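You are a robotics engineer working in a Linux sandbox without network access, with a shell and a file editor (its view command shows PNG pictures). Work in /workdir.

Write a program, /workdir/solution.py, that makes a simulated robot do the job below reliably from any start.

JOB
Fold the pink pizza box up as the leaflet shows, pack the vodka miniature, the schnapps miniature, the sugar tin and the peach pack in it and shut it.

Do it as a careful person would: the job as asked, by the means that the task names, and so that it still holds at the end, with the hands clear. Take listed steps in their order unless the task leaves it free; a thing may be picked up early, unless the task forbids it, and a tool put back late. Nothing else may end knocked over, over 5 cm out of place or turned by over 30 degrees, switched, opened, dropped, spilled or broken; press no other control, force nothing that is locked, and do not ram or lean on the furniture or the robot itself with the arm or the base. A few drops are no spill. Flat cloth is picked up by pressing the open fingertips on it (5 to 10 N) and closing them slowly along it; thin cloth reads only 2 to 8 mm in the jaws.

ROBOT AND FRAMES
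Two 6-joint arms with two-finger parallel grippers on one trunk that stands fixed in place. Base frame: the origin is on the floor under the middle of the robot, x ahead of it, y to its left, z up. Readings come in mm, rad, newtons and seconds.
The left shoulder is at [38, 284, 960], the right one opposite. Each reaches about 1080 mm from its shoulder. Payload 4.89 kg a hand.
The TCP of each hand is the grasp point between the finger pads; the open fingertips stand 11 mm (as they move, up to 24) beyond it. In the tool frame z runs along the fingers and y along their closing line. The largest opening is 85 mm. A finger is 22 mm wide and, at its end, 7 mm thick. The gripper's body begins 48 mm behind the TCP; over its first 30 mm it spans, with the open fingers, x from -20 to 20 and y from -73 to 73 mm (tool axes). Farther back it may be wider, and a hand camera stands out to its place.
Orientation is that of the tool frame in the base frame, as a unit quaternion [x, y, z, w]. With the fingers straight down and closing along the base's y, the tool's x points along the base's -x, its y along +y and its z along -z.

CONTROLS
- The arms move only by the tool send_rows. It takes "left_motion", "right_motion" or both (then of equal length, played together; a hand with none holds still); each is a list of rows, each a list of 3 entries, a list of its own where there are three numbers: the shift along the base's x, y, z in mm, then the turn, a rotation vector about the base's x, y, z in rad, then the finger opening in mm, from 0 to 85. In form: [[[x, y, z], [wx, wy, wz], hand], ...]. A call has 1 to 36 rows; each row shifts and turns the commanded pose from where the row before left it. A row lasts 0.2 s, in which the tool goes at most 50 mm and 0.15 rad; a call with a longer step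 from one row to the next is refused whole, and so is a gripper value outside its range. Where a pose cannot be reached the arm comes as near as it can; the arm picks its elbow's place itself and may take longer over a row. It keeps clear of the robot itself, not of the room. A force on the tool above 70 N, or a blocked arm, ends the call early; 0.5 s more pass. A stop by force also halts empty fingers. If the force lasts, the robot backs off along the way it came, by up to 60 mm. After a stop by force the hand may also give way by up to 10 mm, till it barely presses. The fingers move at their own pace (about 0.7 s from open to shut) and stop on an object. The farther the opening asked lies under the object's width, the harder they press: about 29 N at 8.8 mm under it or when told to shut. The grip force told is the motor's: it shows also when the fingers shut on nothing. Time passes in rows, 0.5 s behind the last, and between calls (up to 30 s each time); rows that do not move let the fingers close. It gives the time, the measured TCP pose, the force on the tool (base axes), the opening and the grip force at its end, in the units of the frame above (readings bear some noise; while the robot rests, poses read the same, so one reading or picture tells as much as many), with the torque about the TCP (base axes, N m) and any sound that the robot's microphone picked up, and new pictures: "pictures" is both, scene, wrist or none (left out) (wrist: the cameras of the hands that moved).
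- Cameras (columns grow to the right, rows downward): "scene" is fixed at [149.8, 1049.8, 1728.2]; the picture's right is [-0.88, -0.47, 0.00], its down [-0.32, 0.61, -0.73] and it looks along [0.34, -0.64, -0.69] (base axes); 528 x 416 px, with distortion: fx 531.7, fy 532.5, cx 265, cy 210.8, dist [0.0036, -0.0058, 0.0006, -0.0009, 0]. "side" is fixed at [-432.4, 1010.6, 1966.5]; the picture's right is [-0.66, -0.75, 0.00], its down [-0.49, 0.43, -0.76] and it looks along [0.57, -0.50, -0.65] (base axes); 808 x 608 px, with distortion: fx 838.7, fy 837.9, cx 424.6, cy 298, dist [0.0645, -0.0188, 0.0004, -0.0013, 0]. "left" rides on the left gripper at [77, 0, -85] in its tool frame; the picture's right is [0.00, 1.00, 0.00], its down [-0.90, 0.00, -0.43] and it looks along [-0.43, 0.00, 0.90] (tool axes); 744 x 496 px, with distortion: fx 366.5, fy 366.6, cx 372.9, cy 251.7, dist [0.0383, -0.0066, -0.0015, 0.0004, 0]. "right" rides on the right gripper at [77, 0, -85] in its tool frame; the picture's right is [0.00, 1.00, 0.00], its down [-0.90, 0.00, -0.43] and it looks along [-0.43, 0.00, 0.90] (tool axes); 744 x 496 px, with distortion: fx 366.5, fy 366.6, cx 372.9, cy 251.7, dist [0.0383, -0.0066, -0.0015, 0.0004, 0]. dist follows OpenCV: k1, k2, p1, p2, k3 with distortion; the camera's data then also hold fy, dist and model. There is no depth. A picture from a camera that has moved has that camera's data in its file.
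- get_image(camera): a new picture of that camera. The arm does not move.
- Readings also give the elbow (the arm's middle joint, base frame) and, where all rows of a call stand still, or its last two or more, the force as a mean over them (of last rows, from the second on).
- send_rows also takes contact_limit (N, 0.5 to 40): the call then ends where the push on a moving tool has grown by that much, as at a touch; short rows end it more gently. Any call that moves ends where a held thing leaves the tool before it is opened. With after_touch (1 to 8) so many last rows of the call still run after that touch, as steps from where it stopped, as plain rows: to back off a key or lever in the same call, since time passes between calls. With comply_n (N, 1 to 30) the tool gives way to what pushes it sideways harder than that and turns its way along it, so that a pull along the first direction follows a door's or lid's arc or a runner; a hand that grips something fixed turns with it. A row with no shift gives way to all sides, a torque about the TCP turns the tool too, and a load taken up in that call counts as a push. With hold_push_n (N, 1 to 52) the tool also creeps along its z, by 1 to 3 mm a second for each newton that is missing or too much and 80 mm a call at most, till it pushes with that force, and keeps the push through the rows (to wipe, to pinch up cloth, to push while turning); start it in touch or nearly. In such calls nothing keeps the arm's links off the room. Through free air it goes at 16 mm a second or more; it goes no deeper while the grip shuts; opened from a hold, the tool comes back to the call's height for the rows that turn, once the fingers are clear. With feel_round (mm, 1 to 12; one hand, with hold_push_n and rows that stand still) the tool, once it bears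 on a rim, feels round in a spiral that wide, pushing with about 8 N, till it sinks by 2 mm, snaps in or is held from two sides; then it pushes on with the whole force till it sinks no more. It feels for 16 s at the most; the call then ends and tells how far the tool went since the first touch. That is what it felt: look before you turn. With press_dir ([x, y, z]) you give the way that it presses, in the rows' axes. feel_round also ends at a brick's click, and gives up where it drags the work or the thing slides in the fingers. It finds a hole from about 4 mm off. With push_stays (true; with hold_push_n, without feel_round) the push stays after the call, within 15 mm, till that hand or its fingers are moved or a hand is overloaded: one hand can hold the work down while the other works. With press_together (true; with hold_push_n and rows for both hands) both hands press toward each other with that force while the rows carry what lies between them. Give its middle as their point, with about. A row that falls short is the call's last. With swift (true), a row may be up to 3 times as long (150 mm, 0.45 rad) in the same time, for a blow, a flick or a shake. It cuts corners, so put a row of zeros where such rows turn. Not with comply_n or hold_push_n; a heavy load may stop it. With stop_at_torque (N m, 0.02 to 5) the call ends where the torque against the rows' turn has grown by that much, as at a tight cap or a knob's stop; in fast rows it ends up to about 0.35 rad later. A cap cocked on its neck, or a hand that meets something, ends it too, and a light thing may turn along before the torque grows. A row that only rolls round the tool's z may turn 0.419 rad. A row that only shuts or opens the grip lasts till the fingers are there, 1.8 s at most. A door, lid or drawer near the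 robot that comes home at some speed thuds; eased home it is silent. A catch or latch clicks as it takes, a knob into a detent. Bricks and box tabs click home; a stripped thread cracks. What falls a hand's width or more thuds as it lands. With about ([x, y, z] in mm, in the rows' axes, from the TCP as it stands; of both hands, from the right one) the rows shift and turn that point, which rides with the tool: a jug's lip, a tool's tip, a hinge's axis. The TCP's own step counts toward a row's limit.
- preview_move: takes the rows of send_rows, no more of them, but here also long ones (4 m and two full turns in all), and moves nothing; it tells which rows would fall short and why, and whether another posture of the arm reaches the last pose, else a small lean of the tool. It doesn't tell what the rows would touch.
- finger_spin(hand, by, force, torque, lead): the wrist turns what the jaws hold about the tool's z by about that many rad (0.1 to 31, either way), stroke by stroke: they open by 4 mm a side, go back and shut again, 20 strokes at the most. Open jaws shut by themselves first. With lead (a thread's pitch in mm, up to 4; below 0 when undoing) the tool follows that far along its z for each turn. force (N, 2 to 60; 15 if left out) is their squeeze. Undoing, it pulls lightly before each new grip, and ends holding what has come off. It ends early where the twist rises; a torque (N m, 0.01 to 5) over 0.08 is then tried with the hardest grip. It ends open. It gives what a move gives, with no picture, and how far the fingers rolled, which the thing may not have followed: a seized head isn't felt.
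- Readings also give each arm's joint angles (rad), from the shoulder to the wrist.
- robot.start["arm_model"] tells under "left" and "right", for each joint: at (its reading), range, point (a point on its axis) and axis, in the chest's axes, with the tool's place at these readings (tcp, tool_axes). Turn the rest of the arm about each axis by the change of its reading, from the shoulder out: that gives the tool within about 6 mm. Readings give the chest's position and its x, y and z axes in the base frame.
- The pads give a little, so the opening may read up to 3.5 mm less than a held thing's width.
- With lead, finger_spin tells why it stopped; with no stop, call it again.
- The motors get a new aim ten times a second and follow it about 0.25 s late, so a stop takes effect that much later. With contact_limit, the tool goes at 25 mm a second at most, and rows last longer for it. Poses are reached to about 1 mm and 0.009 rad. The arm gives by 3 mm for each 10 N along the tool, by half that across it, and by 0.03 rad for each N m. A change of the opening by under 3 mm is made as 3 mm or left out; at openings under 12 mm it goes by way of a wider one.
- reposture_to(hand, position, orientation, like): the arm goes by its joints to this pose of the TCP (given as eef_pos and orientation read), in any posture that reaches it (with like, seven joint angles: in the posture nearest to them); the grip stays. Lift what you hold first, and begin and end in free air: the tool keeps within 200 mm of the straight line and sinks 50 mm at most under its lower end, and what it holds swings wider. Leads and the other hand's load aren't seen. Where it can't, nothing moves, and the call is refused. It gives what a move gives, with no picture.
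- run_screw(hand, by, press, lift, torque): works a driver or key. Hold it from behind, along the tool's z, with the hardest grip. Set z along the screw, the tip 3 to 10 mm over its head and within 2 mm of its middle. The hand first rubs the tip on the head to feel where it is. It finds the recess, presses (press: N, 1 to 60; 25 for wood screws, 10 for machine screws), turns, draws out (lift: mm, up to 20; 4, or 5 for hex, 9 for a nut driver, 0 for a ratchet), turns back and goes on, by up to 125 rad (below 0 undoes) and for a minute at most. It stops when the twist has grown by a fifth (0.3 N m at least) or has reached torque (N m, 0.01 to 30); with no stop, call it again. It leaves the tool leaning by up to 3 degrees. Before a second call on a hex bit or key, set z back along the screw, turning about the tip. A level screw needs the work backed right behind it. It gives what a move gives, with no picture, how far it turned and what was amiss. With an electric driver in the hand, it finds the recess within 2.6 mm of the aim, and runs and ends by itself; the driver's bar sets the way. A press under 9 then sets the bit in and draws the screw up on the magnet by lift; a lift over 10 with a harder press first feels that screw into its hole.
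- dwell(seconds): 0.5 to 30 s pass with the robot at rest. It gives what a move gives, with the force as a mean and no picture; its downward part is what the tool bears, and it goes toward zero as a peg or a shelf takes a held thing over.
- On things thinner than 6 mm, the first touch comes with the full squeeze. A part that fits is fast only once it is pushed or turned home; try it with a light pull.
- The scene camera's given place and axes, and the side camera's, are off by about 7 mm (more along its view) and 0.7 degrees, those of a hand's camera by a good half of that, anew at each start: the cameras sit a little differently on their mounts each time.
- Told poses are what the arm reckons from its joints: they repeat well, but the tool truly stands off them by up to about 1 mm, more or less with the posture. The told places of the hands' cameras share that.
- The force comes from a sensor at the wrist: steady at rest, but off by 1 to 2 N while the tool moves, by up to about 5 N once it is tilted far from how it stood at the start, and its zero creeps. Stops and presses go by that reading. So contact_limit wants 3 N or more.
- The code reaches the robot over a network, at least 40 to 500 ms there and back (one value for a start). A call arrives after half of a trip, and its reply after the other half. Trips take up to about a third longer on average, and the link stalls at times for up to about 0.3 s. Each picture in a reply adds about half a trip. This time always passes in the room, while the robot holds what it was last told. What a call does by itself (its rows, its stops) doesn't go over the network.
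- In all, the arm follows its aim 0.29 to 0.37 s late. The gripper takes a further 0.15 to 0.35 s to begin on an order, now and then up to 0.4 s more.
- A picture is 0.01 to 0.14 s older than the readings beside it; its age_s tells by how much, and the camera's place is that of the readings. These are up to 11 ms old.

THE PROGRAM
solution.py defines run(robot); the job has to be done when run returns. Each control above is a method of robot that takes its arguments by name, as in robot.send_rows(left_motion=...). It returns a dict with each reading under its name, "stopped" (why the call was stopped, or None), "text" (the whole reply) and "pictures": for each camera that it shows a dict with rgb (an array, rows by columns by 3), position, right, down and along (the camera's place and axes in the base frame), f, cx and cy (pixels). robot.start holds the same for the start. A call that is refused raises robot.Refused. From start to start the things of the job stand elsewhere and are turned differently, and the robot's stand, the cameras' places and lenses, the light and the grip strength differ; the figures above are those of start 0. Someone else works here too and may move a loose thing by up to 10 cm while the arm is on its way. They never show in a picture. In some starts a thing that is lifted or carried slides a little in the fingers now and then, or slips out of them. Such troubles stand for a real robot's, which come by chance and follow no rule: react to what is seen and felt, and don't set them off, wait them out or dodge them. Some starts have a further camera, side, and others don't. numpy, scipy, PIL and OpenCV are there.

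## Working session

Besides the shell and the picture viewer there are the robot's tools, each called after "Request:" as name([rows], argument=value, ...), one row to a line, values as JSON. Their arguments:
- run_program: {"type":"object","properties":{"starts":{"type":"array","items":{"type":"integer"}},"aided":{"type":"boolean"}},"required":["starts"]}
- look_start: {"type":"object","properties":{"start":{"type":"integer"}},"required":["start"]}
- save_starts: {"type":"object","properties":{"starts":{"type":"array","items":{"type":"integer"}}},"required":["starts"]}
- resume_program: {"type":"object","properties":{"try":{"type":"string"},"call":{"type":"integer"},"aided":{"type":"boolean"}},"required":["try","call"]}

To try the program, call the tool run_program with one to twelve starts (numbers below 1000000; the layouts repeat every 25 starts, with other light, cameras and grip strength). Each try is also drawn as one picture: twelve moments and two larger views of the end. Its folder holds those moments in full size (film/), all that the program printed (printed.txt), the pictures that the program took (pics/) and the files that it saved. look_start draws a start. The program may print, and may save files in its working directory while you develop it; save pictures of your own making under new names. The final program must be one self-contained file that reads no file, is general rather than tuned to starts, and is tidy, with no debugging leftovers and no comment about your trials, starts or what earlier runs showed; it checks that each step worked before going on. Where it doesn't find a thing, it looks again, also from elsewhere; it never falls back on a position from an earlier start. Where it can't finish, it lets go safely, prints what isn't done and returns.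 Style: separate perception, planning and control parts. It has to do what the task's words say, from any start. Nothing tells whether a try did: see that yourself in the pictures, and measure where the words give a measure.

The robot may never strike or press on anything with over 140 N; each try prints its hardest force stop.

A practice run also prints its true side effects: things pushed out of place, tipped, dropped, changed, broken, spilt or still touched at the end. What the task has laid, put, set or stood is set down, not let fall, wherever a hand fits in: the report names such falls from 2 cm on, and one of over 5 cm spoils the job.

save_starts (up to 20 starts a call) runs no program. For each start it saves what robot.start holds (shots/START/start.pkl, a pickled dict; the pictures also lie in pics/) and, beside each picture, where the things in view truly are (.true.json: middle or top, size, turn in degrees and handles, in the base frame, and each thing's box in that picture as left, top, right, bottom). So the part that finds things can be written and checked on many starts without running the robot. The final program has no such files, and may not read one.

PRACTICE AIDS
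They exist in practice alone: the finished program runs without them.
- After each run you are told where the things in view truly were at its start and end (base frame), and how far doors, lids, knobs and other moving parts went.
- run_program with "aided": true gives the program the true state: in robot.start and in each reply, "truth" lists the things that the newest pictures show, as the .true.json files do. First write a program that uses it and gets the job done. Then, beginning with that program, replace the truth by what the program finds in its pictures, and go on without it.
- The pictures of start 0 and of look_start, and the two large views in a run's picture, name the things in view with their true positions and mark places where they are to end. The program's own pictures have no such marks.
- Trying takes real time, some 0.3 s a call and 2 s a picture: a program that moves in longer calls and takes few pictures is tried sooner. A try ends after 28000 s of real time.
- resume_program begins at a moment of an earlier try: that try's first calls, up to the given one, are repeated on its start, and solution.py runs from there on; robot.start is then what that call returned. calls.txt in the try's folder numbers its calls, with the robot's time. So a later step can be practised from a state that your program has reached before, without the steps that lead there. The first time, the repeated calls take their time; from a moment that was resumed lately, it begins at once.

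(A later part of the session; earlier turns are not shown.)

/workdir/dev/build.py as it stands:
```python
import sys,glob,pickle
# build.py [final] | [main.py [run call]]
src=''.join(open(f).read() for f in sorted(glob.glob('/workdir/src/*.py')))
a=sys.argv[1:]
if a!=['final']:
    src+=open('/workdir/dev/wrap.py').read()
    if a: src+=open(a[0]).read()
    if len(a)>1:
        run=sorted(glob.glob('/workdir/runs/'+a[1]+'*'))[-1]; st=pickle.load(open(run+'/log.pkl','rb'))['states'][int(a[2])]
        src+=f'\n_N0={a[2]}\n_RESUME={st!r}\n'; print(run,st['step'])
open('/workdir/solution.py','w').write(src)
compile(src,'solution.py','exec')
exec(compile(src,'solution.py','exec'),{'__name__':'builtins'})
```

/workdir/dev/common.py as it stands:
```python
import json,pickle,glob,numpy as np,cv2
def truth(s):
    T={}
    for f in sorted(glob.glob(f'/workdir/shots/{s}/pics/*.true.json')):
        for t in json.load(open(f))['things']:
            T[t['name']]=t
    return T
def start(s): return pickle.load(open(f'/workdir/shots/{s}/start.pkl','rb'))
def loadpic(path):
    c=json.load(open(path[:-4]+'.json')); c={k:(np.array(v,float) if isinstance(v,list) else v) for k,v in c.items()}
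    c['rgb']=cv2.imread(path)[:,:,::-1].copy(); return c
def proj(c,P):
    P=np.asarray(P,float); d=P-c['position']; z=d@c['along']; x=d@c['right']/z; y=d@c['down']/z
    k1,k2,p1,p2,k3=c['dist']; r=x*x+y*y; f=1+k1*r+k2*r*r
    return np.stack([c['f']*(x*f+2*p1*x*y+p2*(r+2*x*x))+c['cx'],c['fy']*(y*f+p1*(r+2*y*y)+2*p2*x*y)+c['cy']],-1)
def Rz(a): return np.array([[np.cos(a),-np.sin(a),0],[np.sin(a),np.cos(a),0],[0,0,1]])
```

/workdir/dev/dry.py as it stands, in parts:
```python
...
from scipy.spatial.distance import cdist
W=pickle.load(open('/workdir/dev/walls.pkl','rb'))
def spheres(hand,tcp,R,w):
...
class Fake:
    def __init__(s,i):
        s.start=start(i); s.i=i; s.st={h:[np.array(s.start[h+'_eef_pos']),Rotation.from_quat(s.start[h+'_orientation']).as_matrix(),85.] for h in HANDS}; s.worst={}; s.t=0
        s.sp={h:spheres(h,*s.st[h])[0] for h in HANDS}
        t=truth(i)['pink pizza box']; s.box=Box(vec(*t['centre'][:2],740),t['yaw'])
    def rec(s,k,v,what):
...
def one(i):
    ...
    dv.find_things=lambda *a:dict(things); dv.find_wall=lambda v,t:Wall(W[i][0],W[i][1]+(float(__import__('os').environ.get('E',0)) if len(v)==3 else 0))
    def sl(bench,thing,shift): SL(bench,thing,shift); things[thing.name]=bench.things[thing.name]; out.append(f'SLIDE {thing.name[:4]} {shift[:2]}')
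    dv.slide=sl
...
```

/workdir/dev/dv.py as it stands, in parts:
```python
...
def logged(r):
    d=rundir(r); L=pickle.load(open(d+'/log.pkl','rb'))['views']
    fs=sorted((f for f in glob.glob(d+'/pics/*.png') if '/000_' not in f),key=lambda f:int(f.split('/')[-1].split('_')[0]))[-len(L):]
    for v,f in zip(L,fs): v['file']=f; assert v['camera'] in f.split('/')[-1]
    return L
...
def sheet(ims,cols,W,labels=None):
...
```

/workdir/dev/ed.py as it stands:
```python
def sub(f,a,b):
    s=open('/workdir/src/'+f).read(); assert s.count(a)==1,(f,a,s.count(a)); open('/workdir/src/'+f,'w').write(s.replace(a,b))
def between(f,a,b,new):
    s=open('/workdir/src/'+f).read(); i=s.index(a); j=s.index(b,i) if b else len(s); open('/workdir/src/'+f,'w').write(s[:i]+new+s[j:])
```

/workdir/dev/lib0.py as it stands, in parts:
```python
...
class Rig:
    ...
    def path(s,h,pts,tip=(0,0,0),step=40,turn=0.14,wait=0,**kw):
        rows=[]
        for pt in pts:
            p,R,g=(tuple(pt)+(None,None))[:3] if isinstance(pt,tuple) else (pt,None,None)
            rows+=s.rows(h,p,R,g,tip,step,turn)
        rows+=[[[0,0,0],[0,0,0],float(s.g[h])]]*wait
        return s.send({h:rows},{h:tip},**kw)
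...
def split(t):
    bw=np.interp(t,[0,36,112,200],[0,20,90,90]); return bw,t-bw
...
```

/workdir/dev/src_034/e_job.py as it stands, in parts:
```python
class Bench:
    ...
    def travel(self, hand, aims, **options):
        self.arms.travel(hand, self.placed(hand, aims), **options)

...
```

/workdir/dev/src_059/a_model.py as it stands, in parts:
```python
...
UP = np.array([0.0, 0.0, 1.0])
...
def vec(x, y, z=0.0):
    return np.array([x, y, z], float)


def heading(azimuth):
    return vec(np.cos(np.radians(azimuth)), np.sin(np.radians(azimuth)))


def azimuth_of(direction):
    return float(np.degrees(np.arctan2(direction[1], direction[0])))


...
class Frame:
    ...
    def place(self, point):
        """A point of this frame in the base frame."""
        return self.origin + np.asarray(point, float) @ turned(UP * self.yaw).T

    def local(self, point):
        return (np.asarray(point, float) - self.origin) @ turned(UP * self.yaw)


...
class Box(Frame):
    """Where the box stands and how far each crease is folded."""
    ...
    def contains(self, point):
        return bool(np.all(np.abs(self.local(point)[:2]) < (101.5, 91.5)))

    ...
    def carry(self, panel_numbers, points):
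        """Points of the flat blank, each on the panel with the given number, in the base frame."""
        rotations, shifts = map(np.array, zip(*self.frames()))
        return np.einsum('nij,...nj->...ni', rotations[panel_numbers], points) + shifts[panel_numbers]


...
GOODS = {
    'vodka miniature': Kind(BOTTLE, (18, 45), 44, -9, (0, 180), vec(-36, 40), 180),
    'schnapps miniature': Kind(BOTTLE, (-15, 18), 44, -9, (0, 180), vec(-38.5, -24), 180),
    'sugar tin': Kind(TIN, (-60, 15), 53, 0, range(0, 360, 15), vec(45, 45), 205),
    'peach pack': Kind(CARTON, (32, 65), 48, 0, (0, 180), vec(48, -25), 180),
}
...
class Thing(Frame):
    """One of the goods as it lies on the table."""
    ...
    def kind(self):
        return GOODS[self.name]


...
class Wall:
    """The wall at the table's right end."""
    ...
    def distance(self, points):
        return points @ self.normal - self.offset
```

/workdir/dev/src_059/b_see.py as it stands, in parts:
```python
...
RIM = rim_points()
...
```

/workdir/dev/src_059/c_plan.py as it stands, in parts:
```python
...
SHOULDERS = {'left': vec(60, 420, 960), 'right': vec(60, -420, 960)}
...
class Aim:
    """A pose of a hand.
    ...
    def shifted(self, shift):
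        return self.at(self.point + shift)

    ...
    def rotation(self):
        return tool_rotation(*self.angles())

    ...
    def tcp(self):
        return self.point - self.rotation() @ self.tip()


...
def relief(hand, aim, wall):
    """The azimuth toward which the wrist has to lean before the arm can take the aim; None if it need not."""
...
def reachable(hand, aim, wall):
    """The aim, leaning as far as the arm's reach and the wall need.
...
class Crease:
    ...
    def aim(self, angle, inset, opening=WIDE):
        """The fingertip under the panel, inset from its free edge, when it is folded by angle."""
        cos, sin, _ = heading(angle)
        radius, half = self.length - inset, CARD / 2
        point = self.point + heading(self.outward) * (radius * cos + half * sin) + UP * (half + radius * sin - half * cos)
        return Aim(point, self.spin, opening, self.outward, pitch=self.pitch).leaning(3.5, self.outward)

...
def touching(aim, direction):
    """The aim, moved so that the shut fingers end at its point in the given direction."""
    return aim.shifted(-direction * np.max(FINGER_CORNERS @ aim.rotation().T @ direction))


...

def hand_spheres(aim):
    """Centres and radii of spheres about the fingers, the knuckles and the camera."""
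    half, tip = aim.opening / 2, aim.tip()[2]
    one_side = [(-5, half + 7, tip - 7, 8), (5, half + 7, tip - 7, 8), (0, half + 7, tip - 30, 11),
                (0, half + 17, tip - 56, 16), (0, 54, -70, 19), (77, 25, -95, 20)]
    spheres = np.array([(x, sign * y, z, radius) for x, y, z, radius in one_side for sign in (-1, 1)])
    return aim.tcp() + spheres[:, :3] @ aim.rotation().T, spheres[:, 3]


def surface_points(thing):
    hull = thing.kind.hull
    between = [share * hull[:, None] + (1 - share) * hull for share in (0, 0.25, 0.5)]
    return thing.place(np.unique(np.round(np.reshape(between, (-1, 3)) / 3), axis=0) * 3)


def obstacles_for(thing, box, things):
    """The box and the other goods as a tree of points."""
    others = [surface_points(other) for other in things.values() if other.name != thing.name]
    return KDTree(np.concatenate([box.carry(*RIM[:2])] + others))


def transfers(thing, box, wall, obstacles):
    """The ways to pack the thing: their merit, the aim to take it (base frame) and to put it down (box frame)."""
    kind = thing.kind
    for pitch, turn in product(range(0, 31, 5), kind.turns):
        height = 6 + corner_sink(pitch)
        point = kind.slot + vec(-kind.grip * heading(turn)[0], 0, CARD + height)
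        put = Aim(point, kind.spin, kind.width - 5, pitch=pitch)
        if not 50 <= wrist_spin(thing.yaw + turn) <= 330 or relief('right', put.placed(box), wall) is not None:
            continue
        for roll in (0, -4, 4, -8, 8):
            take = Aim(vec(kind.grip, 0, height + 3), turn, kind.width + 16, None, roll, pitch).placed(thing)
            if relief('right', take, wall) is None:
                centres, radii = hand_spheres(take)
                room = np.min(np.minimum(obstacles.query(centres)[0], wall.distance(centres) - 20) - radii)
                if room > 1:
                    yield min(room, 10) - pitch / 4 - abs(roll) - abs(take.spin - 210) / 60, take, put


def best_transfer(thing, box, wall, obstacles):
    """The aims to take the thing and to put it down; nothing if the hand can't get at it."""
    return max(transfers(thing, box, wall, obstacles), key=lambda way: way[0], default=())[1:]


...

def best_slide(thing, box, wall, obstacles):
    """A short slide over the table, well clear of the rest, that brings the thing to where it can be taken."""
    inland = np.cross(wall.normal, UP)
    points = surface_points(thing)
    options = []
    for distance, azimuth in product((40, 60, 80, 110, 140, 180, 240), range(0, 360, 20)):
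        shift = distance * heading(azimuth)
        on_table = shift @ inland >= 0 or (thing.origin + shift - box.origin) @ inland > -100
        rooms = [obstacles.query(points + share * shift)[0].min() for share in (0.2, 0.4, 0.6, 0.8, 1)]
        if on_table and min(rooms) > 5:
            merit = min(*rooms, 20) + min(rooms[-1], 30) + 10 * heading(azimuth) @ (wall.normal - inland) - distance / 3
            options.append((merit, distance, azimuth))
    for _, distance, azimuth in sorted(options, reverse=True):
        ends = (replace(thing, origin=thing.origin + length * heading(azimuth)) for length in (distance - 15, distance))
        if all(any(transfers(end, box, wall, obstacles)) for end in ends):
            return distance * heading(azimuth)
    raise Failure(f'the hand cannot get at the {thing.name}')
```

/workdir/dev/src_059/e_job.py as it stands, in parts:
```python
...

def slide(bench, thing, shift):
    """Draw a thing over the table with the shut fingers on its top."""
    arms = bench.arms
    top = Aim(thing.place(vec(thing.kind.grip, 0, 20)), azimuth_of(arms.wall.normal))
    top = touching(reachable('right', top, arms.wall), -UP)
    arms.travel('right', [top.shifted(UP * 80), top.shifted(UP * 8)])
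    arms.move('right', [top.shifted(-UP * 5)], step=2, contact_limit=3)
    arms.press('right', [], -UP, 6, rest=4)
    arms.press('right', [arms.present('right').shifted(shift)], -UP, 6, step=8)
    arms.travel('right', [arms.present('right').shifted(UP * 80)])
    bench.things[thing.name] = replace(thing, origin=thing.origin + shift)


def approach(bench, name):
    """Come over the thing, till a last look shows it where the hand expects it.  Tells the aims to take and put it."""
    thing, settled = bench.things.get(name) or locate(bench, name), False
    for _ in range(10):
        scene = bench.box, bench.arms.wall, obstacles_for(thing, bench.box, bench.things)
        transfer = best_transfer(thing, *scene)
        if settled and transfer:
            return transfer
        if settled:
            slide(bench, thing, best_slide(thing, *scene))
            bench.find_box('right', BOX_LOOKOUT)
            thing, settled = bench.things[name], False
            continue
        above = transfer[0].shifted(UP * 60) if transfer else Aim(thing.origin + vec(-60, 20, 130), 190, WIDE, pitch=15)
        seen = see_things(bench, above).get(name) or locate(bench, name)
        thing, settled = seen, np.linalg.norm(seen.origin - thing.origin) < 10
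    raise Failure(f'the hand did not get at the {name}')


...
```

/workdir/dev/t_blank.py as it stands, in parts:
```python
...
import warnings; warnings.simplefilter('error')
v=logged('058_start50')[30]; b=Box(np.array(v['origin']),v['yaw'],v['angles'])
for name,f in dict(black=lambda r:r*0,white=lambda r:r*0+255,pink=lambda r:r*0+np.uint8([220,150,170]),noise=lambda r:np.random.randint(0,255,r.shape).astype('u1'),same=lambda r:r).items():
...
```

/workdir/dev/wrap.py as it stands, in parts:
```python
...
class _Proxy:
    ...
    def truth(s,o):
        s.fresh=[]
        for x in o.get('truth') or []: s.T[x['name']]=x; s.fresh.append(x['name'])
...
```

```bash
cd /workdir/dev && cat > pics.py <<'EOF'
from dv import *
# pics.py RUN from_time count [cols] : the program's pictures from that time on
d='/workdir/runs/'+sys.argv[1]
C=[l.split() for l in open(d+'/calls.txt') if 'get_image' in l]
fs=sorted((f for f in glob.glob(d+'/pics/*.png') if '/000_' not in f),key=lambda f:int(f.split('/')[-1].split('_')[0]))[-len(C):]
P=[(c,f) for c,f in zip(C,fs) if float(c[1])>=float(sys.argv[2])][:int(sys.argv[3])]
sheet([cv2.imread(f) for c,f in P],4,330,[f"{c[0]} {c[1]}s" for c,f in P])
EOF
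python3 pics.py 059_start103 680 12
```

```text
(no output)
```

View /workdir/dev/m.png

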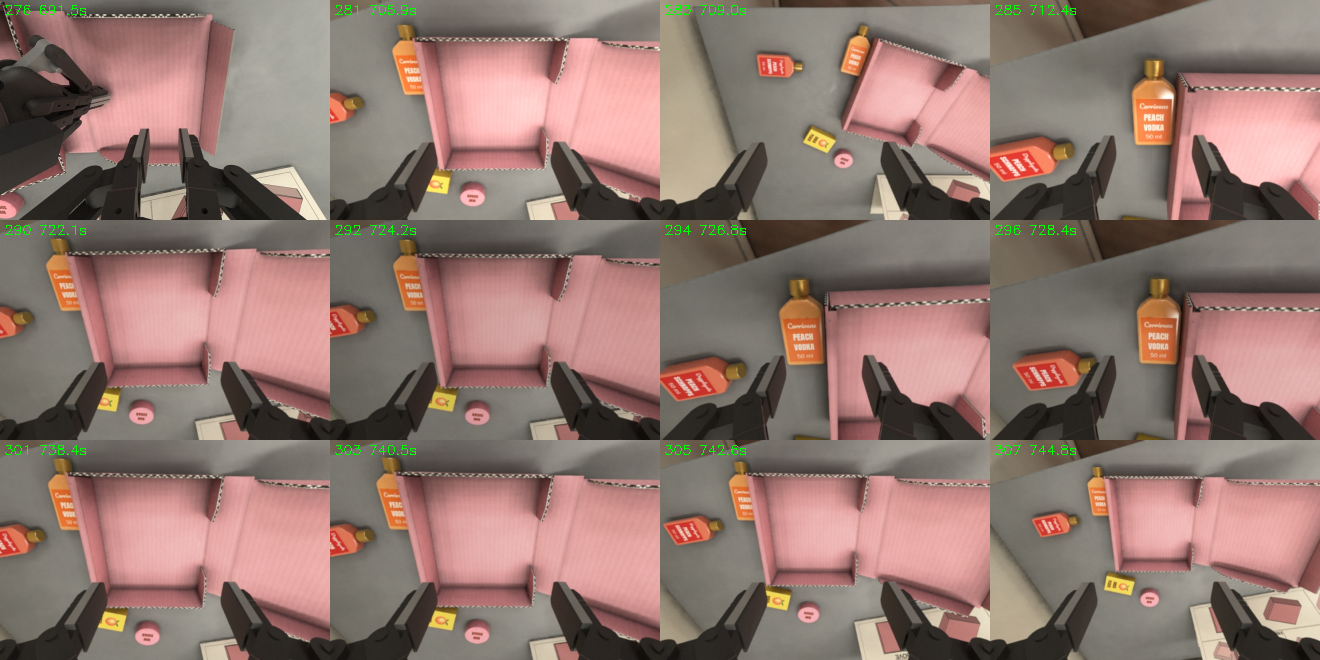

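```bash
cd /workdir && python3 - <<'EOF'
import sys; sys.path.insert(0,'dev')
from ed import *
between('c_plan.py',"def hand_spheres(aim):","def surface_points",'''def room_for_hand(aim, wall, obstacles):
    """The least room about spheres that stand for the fingers, the links between them, the knuckles and the camera."""
    half, tip = aim.opening / 2, aim.tip()[2]
    one_side = [(-5, half + 7, tip - 7, 8), (5, half + 7, tip - 7, 8), (0, half + 7, tip - 30, 11),
                (0, half - 8, tip - 40, 10), (0, half + 17, tip - 56, 16), (0, 54, -70, 19), (77, 25, -95, 20)]
    spheres = np.array([(x, sign * y, z, radius) for x, y, z, radius in one_side for sign in (-1, 1)])
    centres = aim.tcp() + spheres[:, :3] @ aim.rotation().T
    return np.min(np.minimum(obstacles.query(centres)[0], wall.distance(centres) - 20) - spheres[:, 3])


''')
between('c_plan.py','''    """The box and the other goods as a tree''',"def transfers",'''    """The box, with the walls under its rims, and the other goods as a tree of points."""
    walls = [box.carry(*RIM[:2]) - UP * depth for depth in range(0, 49, 6)]
    others = [surface_points(other) for other in things.values() if other.name != thing.name]
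    return KDTree(np.concatenate(walls + others))


''')
between('c_plan.py',"            if relief('right', take, wall) is None:\n","def best_transfer",'''            room = room_for_hand(take, wall, obstacles) if relief('right', take, wall) is None else 0
            if room > 1:
                yield min(room, 10) - pitch / 4 - abs(roll) - abs(take.spin - 210) / 60, take, put


''')
sub('c_plan.py',"def best_slide(thing, box, wall, obstacles):\n    \"\"\"A short slide over the table, well clear of the rest, that brings the thing to where it can be taken.\"\"\"",
'''def on_top_of(thing, toward, wall, obstacles):
    """Shut fingers on the thing's top: turned, and off its middle toward an azimuth, if they need room."""
    middle = thing.place(vec(thing.kind.grip, 0, 20))
    aims = [touching(reachable('right', Aim(middle + offset * heading(toward), azimuth_of(wall.normal) + turn), wall), -UP)
            for offset, turn in product((0, 8), (0, 30, 60, 90, 120, -30))]
    return max(aims, key=lambda aim: min(room_for_hand(aim, wall, obstacles), 8))


def best_slide(thing, box, wall, obstacles):
    """A short slide, well clear of the rest, to where the thing can be taken: the fingers' aim and the shift."""''')
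sub('c_plan.py',"            return distance * heading(azimuth)\n","            return on_top_of(thing, azimuth, wall, obstacles), distance * heading(azimuth)\n")
between('e_job.py',"def slide(bench, thing, shift):","    arms.travel('right', [top.shifted(UP * 80)",'''def slide(bench, thing, top, shift):
    """Draw a thing over the table with the shut fingers on its top."""
    arms = bench.arms
''')
sub('e_job.py',"slide(bench, thing, best_slide(thing, *scene))","slide(bench, thing, *best_slide(thing, *scene))")
s=open('dev/dry.py').read().replace("def sl(bench,thing,shift): SL(bench,thing,shift)","def sl(bench,thing,top,shift): SL(bench,thing,top,shift)"); open('dev/dry.py','w').write(s)
EOF
cd dev && python3 dry.py | cut -d'[' -f1-3 | grep "SLIDE\|FAIL" | cut -c1-90
cat > t_moved.py <<'EOF'
from dv import *
import time
# a thing moved by up to 100 mm: is there a plan for all four?
W=pickle.load(open('walls.pkl','rb')); A=[v for v in logged('058_start50') if v['tag'][-1].startswith('pack')][0]['angles']
def one(k):
    i=k%25; rng=np.random.default_rng(k); T=truth(i); t=T['pink pizza box']; wall=Wall(*W[i]); box=Box(vec(*t['centre'][:2],740),t['yaw'],A)
    d=np.clip(560-box.local(SHOULDERS['left'])[1],0,95); box.origin=box.place(vec(0,-d*(d>10)))
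    things={n:Thing(vec(*T[n]['centre'][:2],740),T[n]['yaw']+90,n) for n in GOODS}; n=list(GOODS)[k//25%4]
    for _ in range(99):
        m=replace(things[n],origin=things[n].origin+rng.uniform(40,100)*heading(rng.uniform(0,360))); P=surface_points(m)
        if obstacles_for(m,box,things).query(P)[0].min()>3 and wall.distance(P).min()>30 and not box.contains(m.origin): things[n]=m; break
    out=[]
    for n in GOODS:
        th=things.pop(n); ob=obstacles_for(th,box,things)
        if best_transfer(th,box,wall,ob): continue
        try: top,sh=best_slide(th,box,wall,ob); r=room_for_hand(top,wall,ob); out.append('slide' if r>1 else f'tight{i}{n[:4]}{r:.0f}')
        except Failure as e: out.append(f'FAIL{i}{n[:4]}{box.local(th.origin)[:2].round()}w{wall.distance(th.origin):.0f}')
    return out
from multiprocessing import Pool
from collections import Counter
print(Counter(sum(Pool(4).map(one,range(600)),[])))
EOF
time python3 t_moved.py
```

```text
1 924 p10 p0 p5 SLIDE peac [-37.6  13.7] p25 [('arm', 15, 'fold the left wing>park:9 rcam-
4 928 p0 p0 SLIDE suga [-37.6  13.7] p30 p25 []
7 917 SLIDE vodk [-6.9 39.4] p25 p0 p10 p10 [('arm', 14, 'fold the left wing>park:9 rcam-w
13 938 SLIDE vodk [-37.6  13.7] p25 p5 p10 SLIDE peac [-131.6   47.9] p20 
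15 905 p0 p0 p15 SLIDE peac [-37.6  13.7] p30 [('arm', 12, 'fold the left wing>park:9 rcam
18 963 p0 p5 SLIDE suga [-20.  -34.6] p25 SLIDE peac [-103.4   37.6] p10 
20 927 p0 p5 SLIDE suga [-37.6  13.7] p25 p20 [('arm', 8, 'shut the lid>shut_lid:12 lcam-k
Counter({'slide': 241, 'FAIL22suga[  58. -351.]w254': 1, 'FAIL1peac[ 241. -339.]w126': 1, 'FAIL13peac[ 115. -452.]w180': 1, 'FAIL18peac[ 211. -264.]w98': 1, 'FAIL7vodk[-313. -408.]w62': 1, 'FAIL18suga[ 212. -129.]w230': 1, 'FAIL20suga[  84. -351.]w205': 1, 'FAIL1peac[ 259. -251.]w214': 1, 'FAIL15peac[ 175. -394.]w242': 1, 'FAIL1peac[ 258. -301.]w164': 1, 'FAIL9peac[ 314. -365.]w74': 1, 'FAIL14peac[  80. -364.]w157': 1, 'FAIL15peac[ 164. -346.]w285': 1, 'FAIL7vodk[-259. -414.]w75': 1, 'FAIL3suga[300. -48.]w286': 1, 'FAIL4suga[ 233. -176.]w304': 1, 'FAIL13peac[  31. -505.]w109': 1, 'FAIL15peac[ 128. -448.]w177': 1, 'FAIL18suga[ 211. -193.]w167': 1, 'FAIL20suga[ 108. -279.]w280': 1, 'FAIL13peac[  67. -478.]w144': 1, 'FAIL18suga[ 222. -177.]w180': 1, 'FAIL19suga[ 180. -198.]w324': 1, 'FAIL20suga[ 105. -327.]w233': 1, 'FAIL0schn[-222. -413.]w132': 1, 'FAIL13peac[ 105. -525.]w107': 1, 'FAIL15peac[ 162. -313.]w316': 1, 'FAIL18peac[ 200. -278.]w86': 1})
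real	6m26.899s
user	12m45.462s
sys	0m0.614s
```

```bash
cd /workdir/dev && cat > t_moved2.py <<'EOF'
from dv import *
import time
W=pickle.load(open('walls.pkl','rb')); A=[v for v in logged('058_start50') if v['tag'][-1].startswith('pack')][0]['angles']
F="22suga 58 -351;1peac 241 -339;13peac 115 -452;18peac 211 -264;7vodk -313 -408;18suga 212 -129;20suga 84 -351;1peac 259 -251;15peac 175 -394;1peac 258 -301;9peac 314 -365;14peac 80 -364;15peac 164 -346;7vodk -259 -414;3suga 300 -48;4suga 233 -176;13peac 31 -505;15peac 128 -448;18suga 211 -193;20suga 108 -279;13peac 67 -478;18suga 222 -177;19suga 180 -198;20suga 105 -327;0schn -222 -413;13peac 105 -525;15peac 162 -313;18peac 200 -278"
def one(f):
    i,nm,x,y=re.match(r'(\d+)(\w+) (\S+) (\S+)',f).groups(); i=int(i); T=truth(i); t=T['pink pizza box']; wall=Wall(*W[i]); box=Box(vec(*t['centre'][:2],740),t['yaw'],A)
    d=np.clip(560-box.local(SHOULDERS['left'])[1],0,95); box.origin=box.place(vec(0,-d*(d>10)))
    N=list(GOODS); N=N[[n[:4] for n in N].index(nm):]; things={n:Thing(vec(*T[n]['centre'][:2],740),T[n]['yaw']+90,n) for n in N}
    th=replace(things.pop(N[0]),origin=box.place(vec(float(x),float(y)))); t0=time.time()
    try: top,sh=best_slide(th,box,wall,obstacles_for(th,box,things)); r=f'ok {sh[:2].round()} lean{np.hypot(top.pitch,top.roll):.0f}'
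    except Failure as e: r=str(e)[4:26]
    return f"{i}{nm} {th.origin[:2].round()} yaw{(th.yaw)%180:.0f} {r} {time.time()-t0:.0f}s"
from multiprocessing import Pool
print('; '.join(Pool(4).map(one,F.split(';'))))
EOF
python3 t_moved2.py
```

```text
22suga [1069.   -6.] yaw4 right hand does not re 13s; 1peac [1082.    9.] yaw53 right hand does not re 1s; 13peac [1140. -105.] yaw93 right hand does not re 2s; 18peac [1086.  -76.] yaw78 right hand does not re 1s; 7vodk [ 788. -283.] yaw56 ok [-7. 39.] lean20 1s; 18suga [1045.   52.] yaw117 right hand does not re 18s; 20suga [1097.  -47.] yaw57 right hand does not re 6s; 1peac [1051.   93.] yaw53 right hand does not re 1s; 15peac [1067.   60.] yaw33 right hand does not re 1s; 1peac [1077.   50.] yaw53 right hand does not re 1s; 9peac [1059.  -62.] yaw140 right hand does not re 1s; 14peac [1094.  -75.] yaw167 right hand does not re 2s; 15peac [1024.   85.] yaw33 right hand does not re 1s; 7vodk [ 828. -246.] yaw56 hand cannot get at the 1s; 3suga [942. 194.] yaw7 right hand does not re 9s; 4suga [1000.  167.] yaw28 right hand does not re 24s; 13peac [1115. -201.] yaw93 right hand does not re 2s; 15peac [1074.  -11.] yaw33 right hand does not re 1s; 18suga [1064.   -9.] yaw117 right hand does not re 9s; 20suga [1063.   21.] yaw57 right hand does not re 12s; 13peac [1123. -157.] yaw93 right hand does not re 2s; 18suga [1069.   10.] yaw117 right hand does not re 13s; 19suga [976. 149.] yaw55 right hand does not re 18s; 20suga [1094.  -15.] yaw57 right hand does not re 4s; 0schn [ 769. -263.] yaw38 ok [-20.  35.] lean1 1s; 13peac [1183. -165.] yaw93 right hand does not re 2s; 15peac [998. 106.] yaw33 right hand does not re 1s; 18peac [1079.  -93.] yaw78 right hand does not re 1s
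```

```bash
cd /workdir/dev && cat > t_j2.py <<'EOF'
from dv import *
import os
seen=set()
for d in sorted(glob.glob('/workdir/runs/0[2-5]*')):
    if not os.path.exists(d+'/log.pkl'): continue
    try: L=pickle.load(open(d+'/log.pkl','rb'))['views']
    except Exception: continue
    slid='slide' in open(d+'/log.txt').read()
    for a,b in zip(L,L[1:]):
        for n in GOODS:
            if n in a.get('T',{}) and n in b['T'] and b['true']:
                p,q=(np.array(v['T'][n]['centre']) for v in(a,b))
                if 25<np.linalg.norm(p-q)<110 and max(p[2],q[2])<752 and (d[-2:],n) not in seen:
                    seen.add((d[-2:],n)); S=SHOULDERS['right']; print(d[-11:],n[:4],p[:2],(q-p)[:2],round(np.hypot(*(p-S)[:2])),round(np.hypot(*(q-S)[:2])),'(own slide in run)'*slid)
EOF
python3 t_j2.py
```

```text
035_start13 vodk [1039. -268.] [-40.   0.] 991 951 (own slide in run)
/041_start1 peac [994.  17.] [-55.  19.] 1031 990 (own slide in run)
041_start13 schn [ 954. -109.] [-37.  13.] 947 916 (own slide in run)
041_start18 suga [990.  39.] [-30.  24.] 1037 1021 (own slide in run)
041_start20 suga [1012.  -24.] [-36.  13.] 1031 1003 (own slide in run)
/041_start6 peac [ 702. -198.] [ 60. -17.] 679 731 
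042_start25 vodk [ 709. -117.] [51. 21.] 716 771 
042_start29 suga [963.  99.] [-37.  13.] 1042 1016 (own slide in run)
042_start34 peac [981. -71.] [-19.  79.] 985 998 (own slide in run)
042_start40 peac [1004.   24.] [-37.  14.] 1043 1016 (own slide in run)
042_start43 suga [990.  39.] [-20. -34.] 1037 1004 (own slide in run)
042_start43 peac [1011. -104.] [-102.   37.] 1002 919 (own slide in run)
058_start51 suga [822. -13.] [ 41. -49.] 864 879 (own slide in run)
058_start51 peac [994.  17.] [-55.  20.] 1031 991 (own slide in run)
058_start54 suga [963.  99.] [-37.  13.] 1042 1016 (own slide in run)
058_start57 vodk [ 788. -283.] [-7. 40.] 741 742 (own slide in run)
058_start57 suga [620. -40.] [ 31. -61.] 677 672 (own slide in run)
058_start68 suga [990.  39.] [-62. -61.] 1037 955 (own slide in run)
058_start68 peac [1011. -104.] [-101.   37.] 1002 920 (own slide in run)
058_start69 suga [936.  70.] [-72. -59.] 1004 912 
058_start71 suga [855. -57.] [ 64. -27.] 874 922 
```

```bash
cd /workdir && ls && wc -l src/*.py && python3 dev/build.py && diff -r src dev/src_059 | head -300
```

```text
dev
pics
runs
shots
solution.py
src
start0
  187 src/a_model.py
  305 src/b_see.py
  371 src/c_plan.py
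  194 src/d_control.py
  432 src/e_job.py
 1489 total
diff -r src/c_plan.py dev/src_059/c_plan.py
292,293c292,293
< def room_for_hand(aim, wall, obstacles):
<     """The least room about spheres that stand for the fingers, the links between them, the knuckles and the camera."""
---
> def hand_spheres(aim):
>     """Centres and radii of spheres about the fingers, the knuckles and the camera."""
296c296
<                 (0, half - 8, tip - 40, 10), (0, half + 17, tip - 56, 16), (0, 54, -70, 19), (77, 25, -95, 20)]
---
>                 (0, half + 17, tip - 56, 16), (0, 54, -70, 19), (77, 25, -95, 20)]
298,299c298
<     centres = aim.tcp() + spheres[:, :3] @ aim.rotation().T
<     return np.min(np.minimum(obstacles.query(centres)[0], wall.distance(centres) - 20) - spheres[:, 3])
---
>     return aim.tcp() + spheres[:, :3] @ aim.rotation().T, spheres[:, 3]
309,310c308
<     """The box, with the walls under its rims, and the other goods as a tree of points."""
<     walls = [box.carry(*RIM[:2]) - UP * depth for depth in range(0, 49, 6)]
---
>     """The box and the other goods as a tree of points."""
312c310
<     return KDTree(np.concatenate(walls + others))
---
>     return KDTree(np.concatenate([box.carry(*RIM[:2])] + others))
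326,328c324,328
<             room = room_for_hand(take, wall, obstacles) if relief('right', take, wall) is None else 0
<             if room > 1:
<                 yield min(room, 10) - pitch / 4 - abs(roll) - abs(take.spin - 210) / 60, take, put
---
>             if relief('right', take, wall) is None:
>                 centres, radii = hand_spheres(take)
>                 room = np.min(np.minimum(obstacles.query(centres)[0], wall.distance(centres) - 20) - radii)
>                 if room > 1:
>                     yield min(room, 10) - pitch / 4 - abs(roll) - abs(take.spin - 210) / 60, take, put
347,354d346
< def on_top_of(thing, toward, wall, obstacles):
<     """Shut fingers on the thing's top: turned, and off its middle toward an azimuth, if they need room."""
<     middle = thing.place(vec(thing.kind.grip, 0, 20))
<     aims = [touching(reachable('right', Aim(middle + offset * heading(toward), azimuth_of(wall.normal) + turn), wall), -UP)
<             for offset, turn in product((0, 8), (0, 30, 60, 90, 120, -30))]
<     return max(aims, key=lambda aim: min(room_for_hand(aim, wall, obstacles), 8))
< 
< 
356c348
<     """A short slide, well clear of the rest, to where the thing can be taken: the fingers' aim and the shift."""
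---
>     """A short slide over the table, well clear of the rest, that brings the thing to where it can be taken."""
370c362
<             return on_top_of(thing, azimuth, wall, obstacles), distance * heading(azimuth)
---
>             return distance * heading(azimuth)
diff -r src/e_job.py dev/src_059/e_job.py
290c290
< def slide(bench, thing, top, shift):
---
> def slide(bench, thing, shift):
292a293,294
>     top = Aim(thing.place(vec(thing.kind.grip, 0, 20)), azimuth_of(arms.wall.normal))
>     top = touching(reachable('right', top, arms.wall), -UP)
310c312
<             slide(bench, thing, *best_slide(thing, *scene))
---
>             slide(bench, thing, best_slide(thing, *scene))
```

Request:
run_program(starts=[103,115,123], aided=true)

```text
start 103: the program ran to its end; ended at 916 s after 378 calls; force stops 0; side effects: none; picture: runs/060_start103/film.png
truly, at the start (base frame, mm): pink pizza box middle [616.0, 260.0, 741.0], turned 14.0 degrees; vodka miniature middle [694.0, 15.0, 750.0], turned 110.0 degrees; pink pizza box inside top [616.0, 262.0, 743.0], turned 14.0 degrees; schnapps miniature middle [704.0, -95.0, 750.0], turned 27.0 degrees; sugar tin middle [859.0, 165.0, 750.0], turned -83.0 degrees; peach pack middle [834.0, 72.0, 750.0], turned 1.0 degrees; pink pizza box lid middle [559.0, 480.0, 741.0], turned to 0.0 degrees (shut 90.0, open 0.0); pink pizza box back wall middle [587.0, 373.0, 741.0], turned to -0.0 degrees (shut 90.0, open 0.0); pink pizza box right lid wing middle [671.0, 512.0, 741.0], turned to 0.0 degrees (shut 90.0, open 0.0); pink pizza box left lid wing middle [446.0, 454.0, 741.0], turned to 0.0 degrees (shut 90.0, open 0.0); pink pizza box lid flap middle [532.0, 583.0, 741.0], turned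 to 0.0 degrees (shut 90.0, open 0.0); pink pizza box right back ear middle [709.0, 403.0, 741.0], turned to 0.0 degrees (shut 90.0, open 0.0); pink pizza box left back ear middle [465.0, 340.0, 741.0], turned to 0.0 degrees (shut 90.0, open 0.0); leaflet middle [842.0, 523.0, 873.0], turned -60.0 degrees; pink pizza box left front ear middle [523.0, 115.0, 741.0], turned to -0.0 degrees (shut 90.0, open 0.0); pink pizza box inner wall middle [659.0, 94.0, 741.0], turned to 0.0 degrees (shut 90.0, open 0.0)
truly, at the end (base frame, mm): pink pizza box middle [637.0, 162.0, 741.0], turned 14.0 degrees; vodka miniature middle [589.0, 191.0, 753.0], turned 104.0 degrees; pink pizza box inside top [636.0, 164.0, 743.0], turned 14.0 degrees; schnapps miniature middle [602.0, 127.0, 753.0], turned 104.0 degrees; sugar tin middle [666.0, 215.0, 753.0], turned -81.0 degrees; peach pack middle [687.0, 148.0, 753.0], turned -76.0 degrees; pink pizza box left front ear middle [587.0, 59.0, 766.0], turned to 89.6 degrees (shut 90.0, open 0.0); pink pizza box left side middle [538.0, 138.0, 766.0], turned to 89.6 degrees (shut 90.0, open 0.0); pink pizza box wall top middle [658.0, 76.0, 791.0], turned to 88.5 degrees (shut 90.0, open 0.0); pink pizza box left lid wing middle [542.0, 143.0, 770.0], turned to 92.4 degrees (shut 90.0, open 0.0); pink pizza box front wall middle [659.0, 73.0, 766.0], turned to 89.4 degrees (shut 90.0, open 0.0); pink pizza box inner wall middle [657.0, 80.0, 767.0], turned to 90.6 degrees (shut 90.0, open 0.0); pink pizza box lid flap middle [656.0, 84.0, 767.0], turned to 86.2 degrees (shut 90.0, open 0.0); pink pizza box lid middle [635.0, 169.0, 789.0], turned to 93.5 degrees (shut 90.0, open 0.0); pink pizza box right front ear middle [728.0,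 94.0, 766.0], turned to 89.6 degrees (shut 90.0, open 0.0); pink pizza box left back ear middle [543.0, 230.0, 766.0], turned to 89.4 degrees (shut 90.0, open 0.0)
truly, parts that move: pink pizza box lid turns from 90 (shut) to 0 (open) degrees: 0 at the start, 0 to 93.6 on the way, 93.5 at the end; pink pizza box back wall turns from 90 (shut) to 0 (open) degrees: -0 at the start, -0.1 to 90.5 on the way, 87.5 at the end; pink pizza box right lid wing turns from 90 (shut) to 0 (open) degrees: 0 at the start, 0 to 160.3 on the way, 94.3 at the end; pink pizza box left lid wing turns from 90 (shut) to 0 (open) degrees: 0 at the start, 0 to 157.1 on the way, 92.4 at the end; pink pizza box lid flap turns from 90 (shut) to 0 (open) degrees: 0 at the start, 0 to 130.4 on the way, 86.2 at the end; pink pizza box right back ear turns from 90 (shut) to 0 (open) degrees: 0 at the start, -42.4 to 152.3 on the way, 89.3 at the end; pink pizza box left back ear turns from 90 (shut) to 0 (open) degrees: 0 at the start, -40 to 155.5 on the way, 89.4 at the end; pink pizza box left front ear turns from 90 (shut) to 0 (open) degrees: -0 at the start, -40.1 to 140.4 on the way, 89.6 at the end
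The box is folded, packed and shut.
calls 378 cpu 27

start 115: the program ran to its end; ended at 938 s after 383 calls; force stops 0; side effects: none; picture: runs/060_start115/film.png
truly, at the start (base frame, mm): pink pizza box middle [659.0, 201.0, 741.0], turned 47.0 degrees; vodka miniature middle [720.0, -76.0, 750.0], turned 136.0 degrees; pink pizza box inside top [658.0, 202.0, 743.0], turned 47.0 degrees; schnapps miniature middle [852.0, -97.0, 750.0], turned 139.0 degrees; sugar tin middle [817.0, -268.0, 750.0], turned 125.0 degrees; peach pack middle [1004.0, 24.0, 750.0], turned 123.0 degrees; pink pizza box back wall middle [573.0, 280.0, 741.0], turned to -0.0 degrees (shut 90.0, open 0.0); pink pizza box left back ear middle [488.0, 187.0, 741.0], turned to 0.0 degrees (shut 90.0, open 0.0); pink pizza box lid middle [492.0, 355.0, 741.0], turned to 0.0 degrees (shut 90.0, open 0.0); pink pizza box right back ear middle [659.0, 372.0, 741.0], turned to 0.0 degrees (shut 90.0, open 0.0); pink pizza box left side middle [573.0, 108.0, 741.0], turned to 0.0 degrees (shut 90.0, open 0.0); pink pizza box left lid wing middle [411.0, 272.0, 741.0], turned to 0.0 degrees (shut 90.0, open 0.0); pink pizza box right side middle [744.0, 293.0, 741.0], turned to 0.0 degrees (shut 90.0, open 0.0); pink pizza box right lid wing middle [568.0, 442.0, 741.0], turned to 0.0 degrees (shut 90.0, open 0.0); pink pizza box left front ear middle [660.0, 28.0, 741.0], turned to -0.0 degrees (shut 90.0, open 0.0); pink pizza box front wall middle [744.0, 122.0, 741.0], turned to -0.0 degrees (shut 90.0, open 0.0)
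truly, at the end (base frame, mm): pink pizza box middle [658.0, 194.0, 741.0], turned 47.0 degrees; pink pizza box inside top [657.0, 195.0, 743.0], turned 47.0 degrees; schnapps miniature middle [651.0, 150.0, 753.0], turned 137.0 degrees; sugar tin middle [657.0, 258.0, 753.0], turned -112.0 degrees; pink pizza box left side middle [589.0, 120.0, 766.0], turned to 90.1 degrees (shut 90.0, open 0.0); pink pizza box left lid wing middle [591.0, 128.0, 770.0], turned to 97.2 degrees (shut 90.0, open 0.0); pink pizza box left back ear middle [543.0, 200.0, 766.0], turned to 89.4 degrees (shut 90.0, open 0.0); pink pizza box wall top middle [723.0, 134.0, 791.0], turned to 89.4 degrees (shut 90.0, open 0.0); pink pizza box right back ear middle [644.0, 309.0, 766.0], turned to 89.4 degrees (shut 90.0, open 0.0)
truly, parts that move: pink pizza box back wall turns from 90 (shut) to 0 (open) degrees: -0 at the start, -0 to 90.5 on the way, 87.5 at the end; pink pizza box left back ear turns from 90 (shut) to 0 (open) degrees: 0 at the start, -41 to 154.9 on the way, 89.4 at the end; pink pizza box lid turns from 90 (shut) to 0 (open) degrees: 0 at the start, 0 to 93.6 on the way, 93.6 at the end; pink pizza box right back ear turns from 90 (shut) to 0 (open) degrees: 0 at the start, -40.9 to 154.1 on the way, 89.4 at the end; pink pizza box left side turns from 90 (shut) to 0 (open) degrees: 0 at the start, 0 to 149.8 on the way, 90.1 at the end; pink pizza box left lid wing turns from 90 (shut) to 0 (open) degrees: 0 at the start, 0 to 164.8 on the way, 97.2 at the end; pink pizza box right side turns from 90 (shut) to 0 (open) degrees: 0 at the start, 0 to 149.8 on the way, 90.1 at the end; pink pizza box right lid wing turns from 90 (shut) to 0 (open) degrees: 0 at the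 start, 0 to 161 on the way, 94.9 at the end
The box is folded, packed and shut.
calls 383 cpu 28

start 123: the program ran to its end; ended at 988 s after 369 calls; force stops 0; side effects: none; picture: runs/060_start123/film.png
truly, at the start (base frame, mm): pink pizza box middle [748.0, 101.0, 741.0], turned 51.0 degrees; vodka miniature middle [864.0, -159.0, 750.0], turned 16.0 degrees; pink pizza box inside top [746.0, 102.0, 743.0], turned 51.0 degrees; schnapps miniature middle [825.0, -287.0, 750.0], turned 114.0 degrees; sugar tin middle [1000.0, -70.0, 750.0], turned 35.0 degrees; peach pack middle [987.0, -176.0, 750.0], turned -118.0 degrees; pink pizza box back wall middle [657.0, 173.0, 741.0], turned to -0.0 degrees (shut 90.0, open 0.0); pink pizza box right back ear middle [736.0, 271.0, 741.0], turned to 0.0 degrees (shut 90.0, open 0.0); pink pizza box lid middle [570.0, 243.0, 741.0], turned to 0.0 degrees (shut 90.0, open 0.0); pink pizza box right lid wing middle [640.0, 336.0, 741.0], turned to 0.0 degrees (shut 90.0, open 0.0); pink pizza box left back ear middle [578.0, 75.0, 741.0], turned to 0.0 degrees (shut 90.0, open 0.0); pink pizza box right side middle [827.0, 199.0, 741.0], turned to 0.0 degrees (shut 90.0, open 0.0); pink pizza box left lid wing middle [495.0, 154.0, 741.0], turned to 0.0 degrees (shut 90.0, open 0.0); pink pizza box left side middle [669.0, 2.0, 741.0], turned to 0.0 degrees (shut 90.0, open 0.0); pink pizza box lid flap middle [487.0, 310.0, 741.0], turned to 0.0 degrees (shut 90.0, open 0.0); pink pizza box front wall middle [838.0, 28.0, 741.0], turned to -0.0 degrees (shut 90.0, open 0.0)
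truly, at the end (base frame, mm): pink pizza box middle [748.0, 96.0, 741.0], turned 51.0 degrees; vodka miniature middle [698.0, 95.0, 753.0], turned -39.0 degrees; pink pizza box inside top [747.0, 97.0, 743.0], turned 51.0 degrees; schnapps miniature middle [746.0, 53.0, 753.0], turned 141.0 degrees; sugar tin middle [744.0, 159.0, 753.0], turned 80.0 degrees; peach pack middle [800.0, 118.0, 753.0], turned -39.0 degrees; pink pizza box left side middle [684.0, 17.0, 766.0], turned to 90.0 degrees (shut 90.0, open 0.0); pink pizza box left lid wing middle [686.0, 25.0, 770.0], turned to 97.2 degrees (shut 90.0, open 0.0); pink pizza box left back ear middle [633.0, 94.0, 766.0], turned to 89.4 degrees (shut 90.0, open 0.0); pink pizza box left front ear middle [772.0, -16.0, 766.0], turned to 89.6 degrees (shut 90.0, open 0.0); pink pizza box back wall middle [676.0, 154.0, 766.0], turned to 87.5 degrees (shut 90.0, open 0.0); pink pizza box lid middle [743.0, 101.0, 789.0], turned to 93.3 degrees (shut 90.0, open 0.0)
truly, parts that move: pink pizza box back wall turns from 90 (shut) to 0 (open) degrees: -0 at the start, -0 to 90.6 on the way, 87.5 at the end; pink pizza box right back ear turns from 90 (shut) to 0 (open) degrees: 0 at the start, -38.4 to 153.8 on the way, 90.5 at the end; pink pizza box lid turns from 90 (shut) to 0 (open) degrees: 0 at the start, 0 to 93.3 on the way, 93.3 at the end; pink pizza box right lid wing turns from 90 (shut) to 0 (open) degrees: 0 at the start, 0 to 158.9 on the way, 93.8 at the end; pink pizza box left back ear turns from 90 (shut) to 0 (open) degrees: 0 at the start, -35.4 to 156.3 on the way, 89.4 at the end; pink pizza box right side turns from 90 (shut) to 0 (open) degrees: 0 at the start, 0 to 149.2 on the way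, 90 at the end; pink pizza box left lid wing turns from 90 (shut) to 0 (open) degrees: 0 at the start, 0 to 164.7 on the way, 97.2 at the end; pink pizza box left side turns from 90 (shut) to 0 (open) degrees: 0 at the start, 0 to 148.5 on the way, 90 at the end
The box is folded, packed and shut.
calls 369 cpu 27
```

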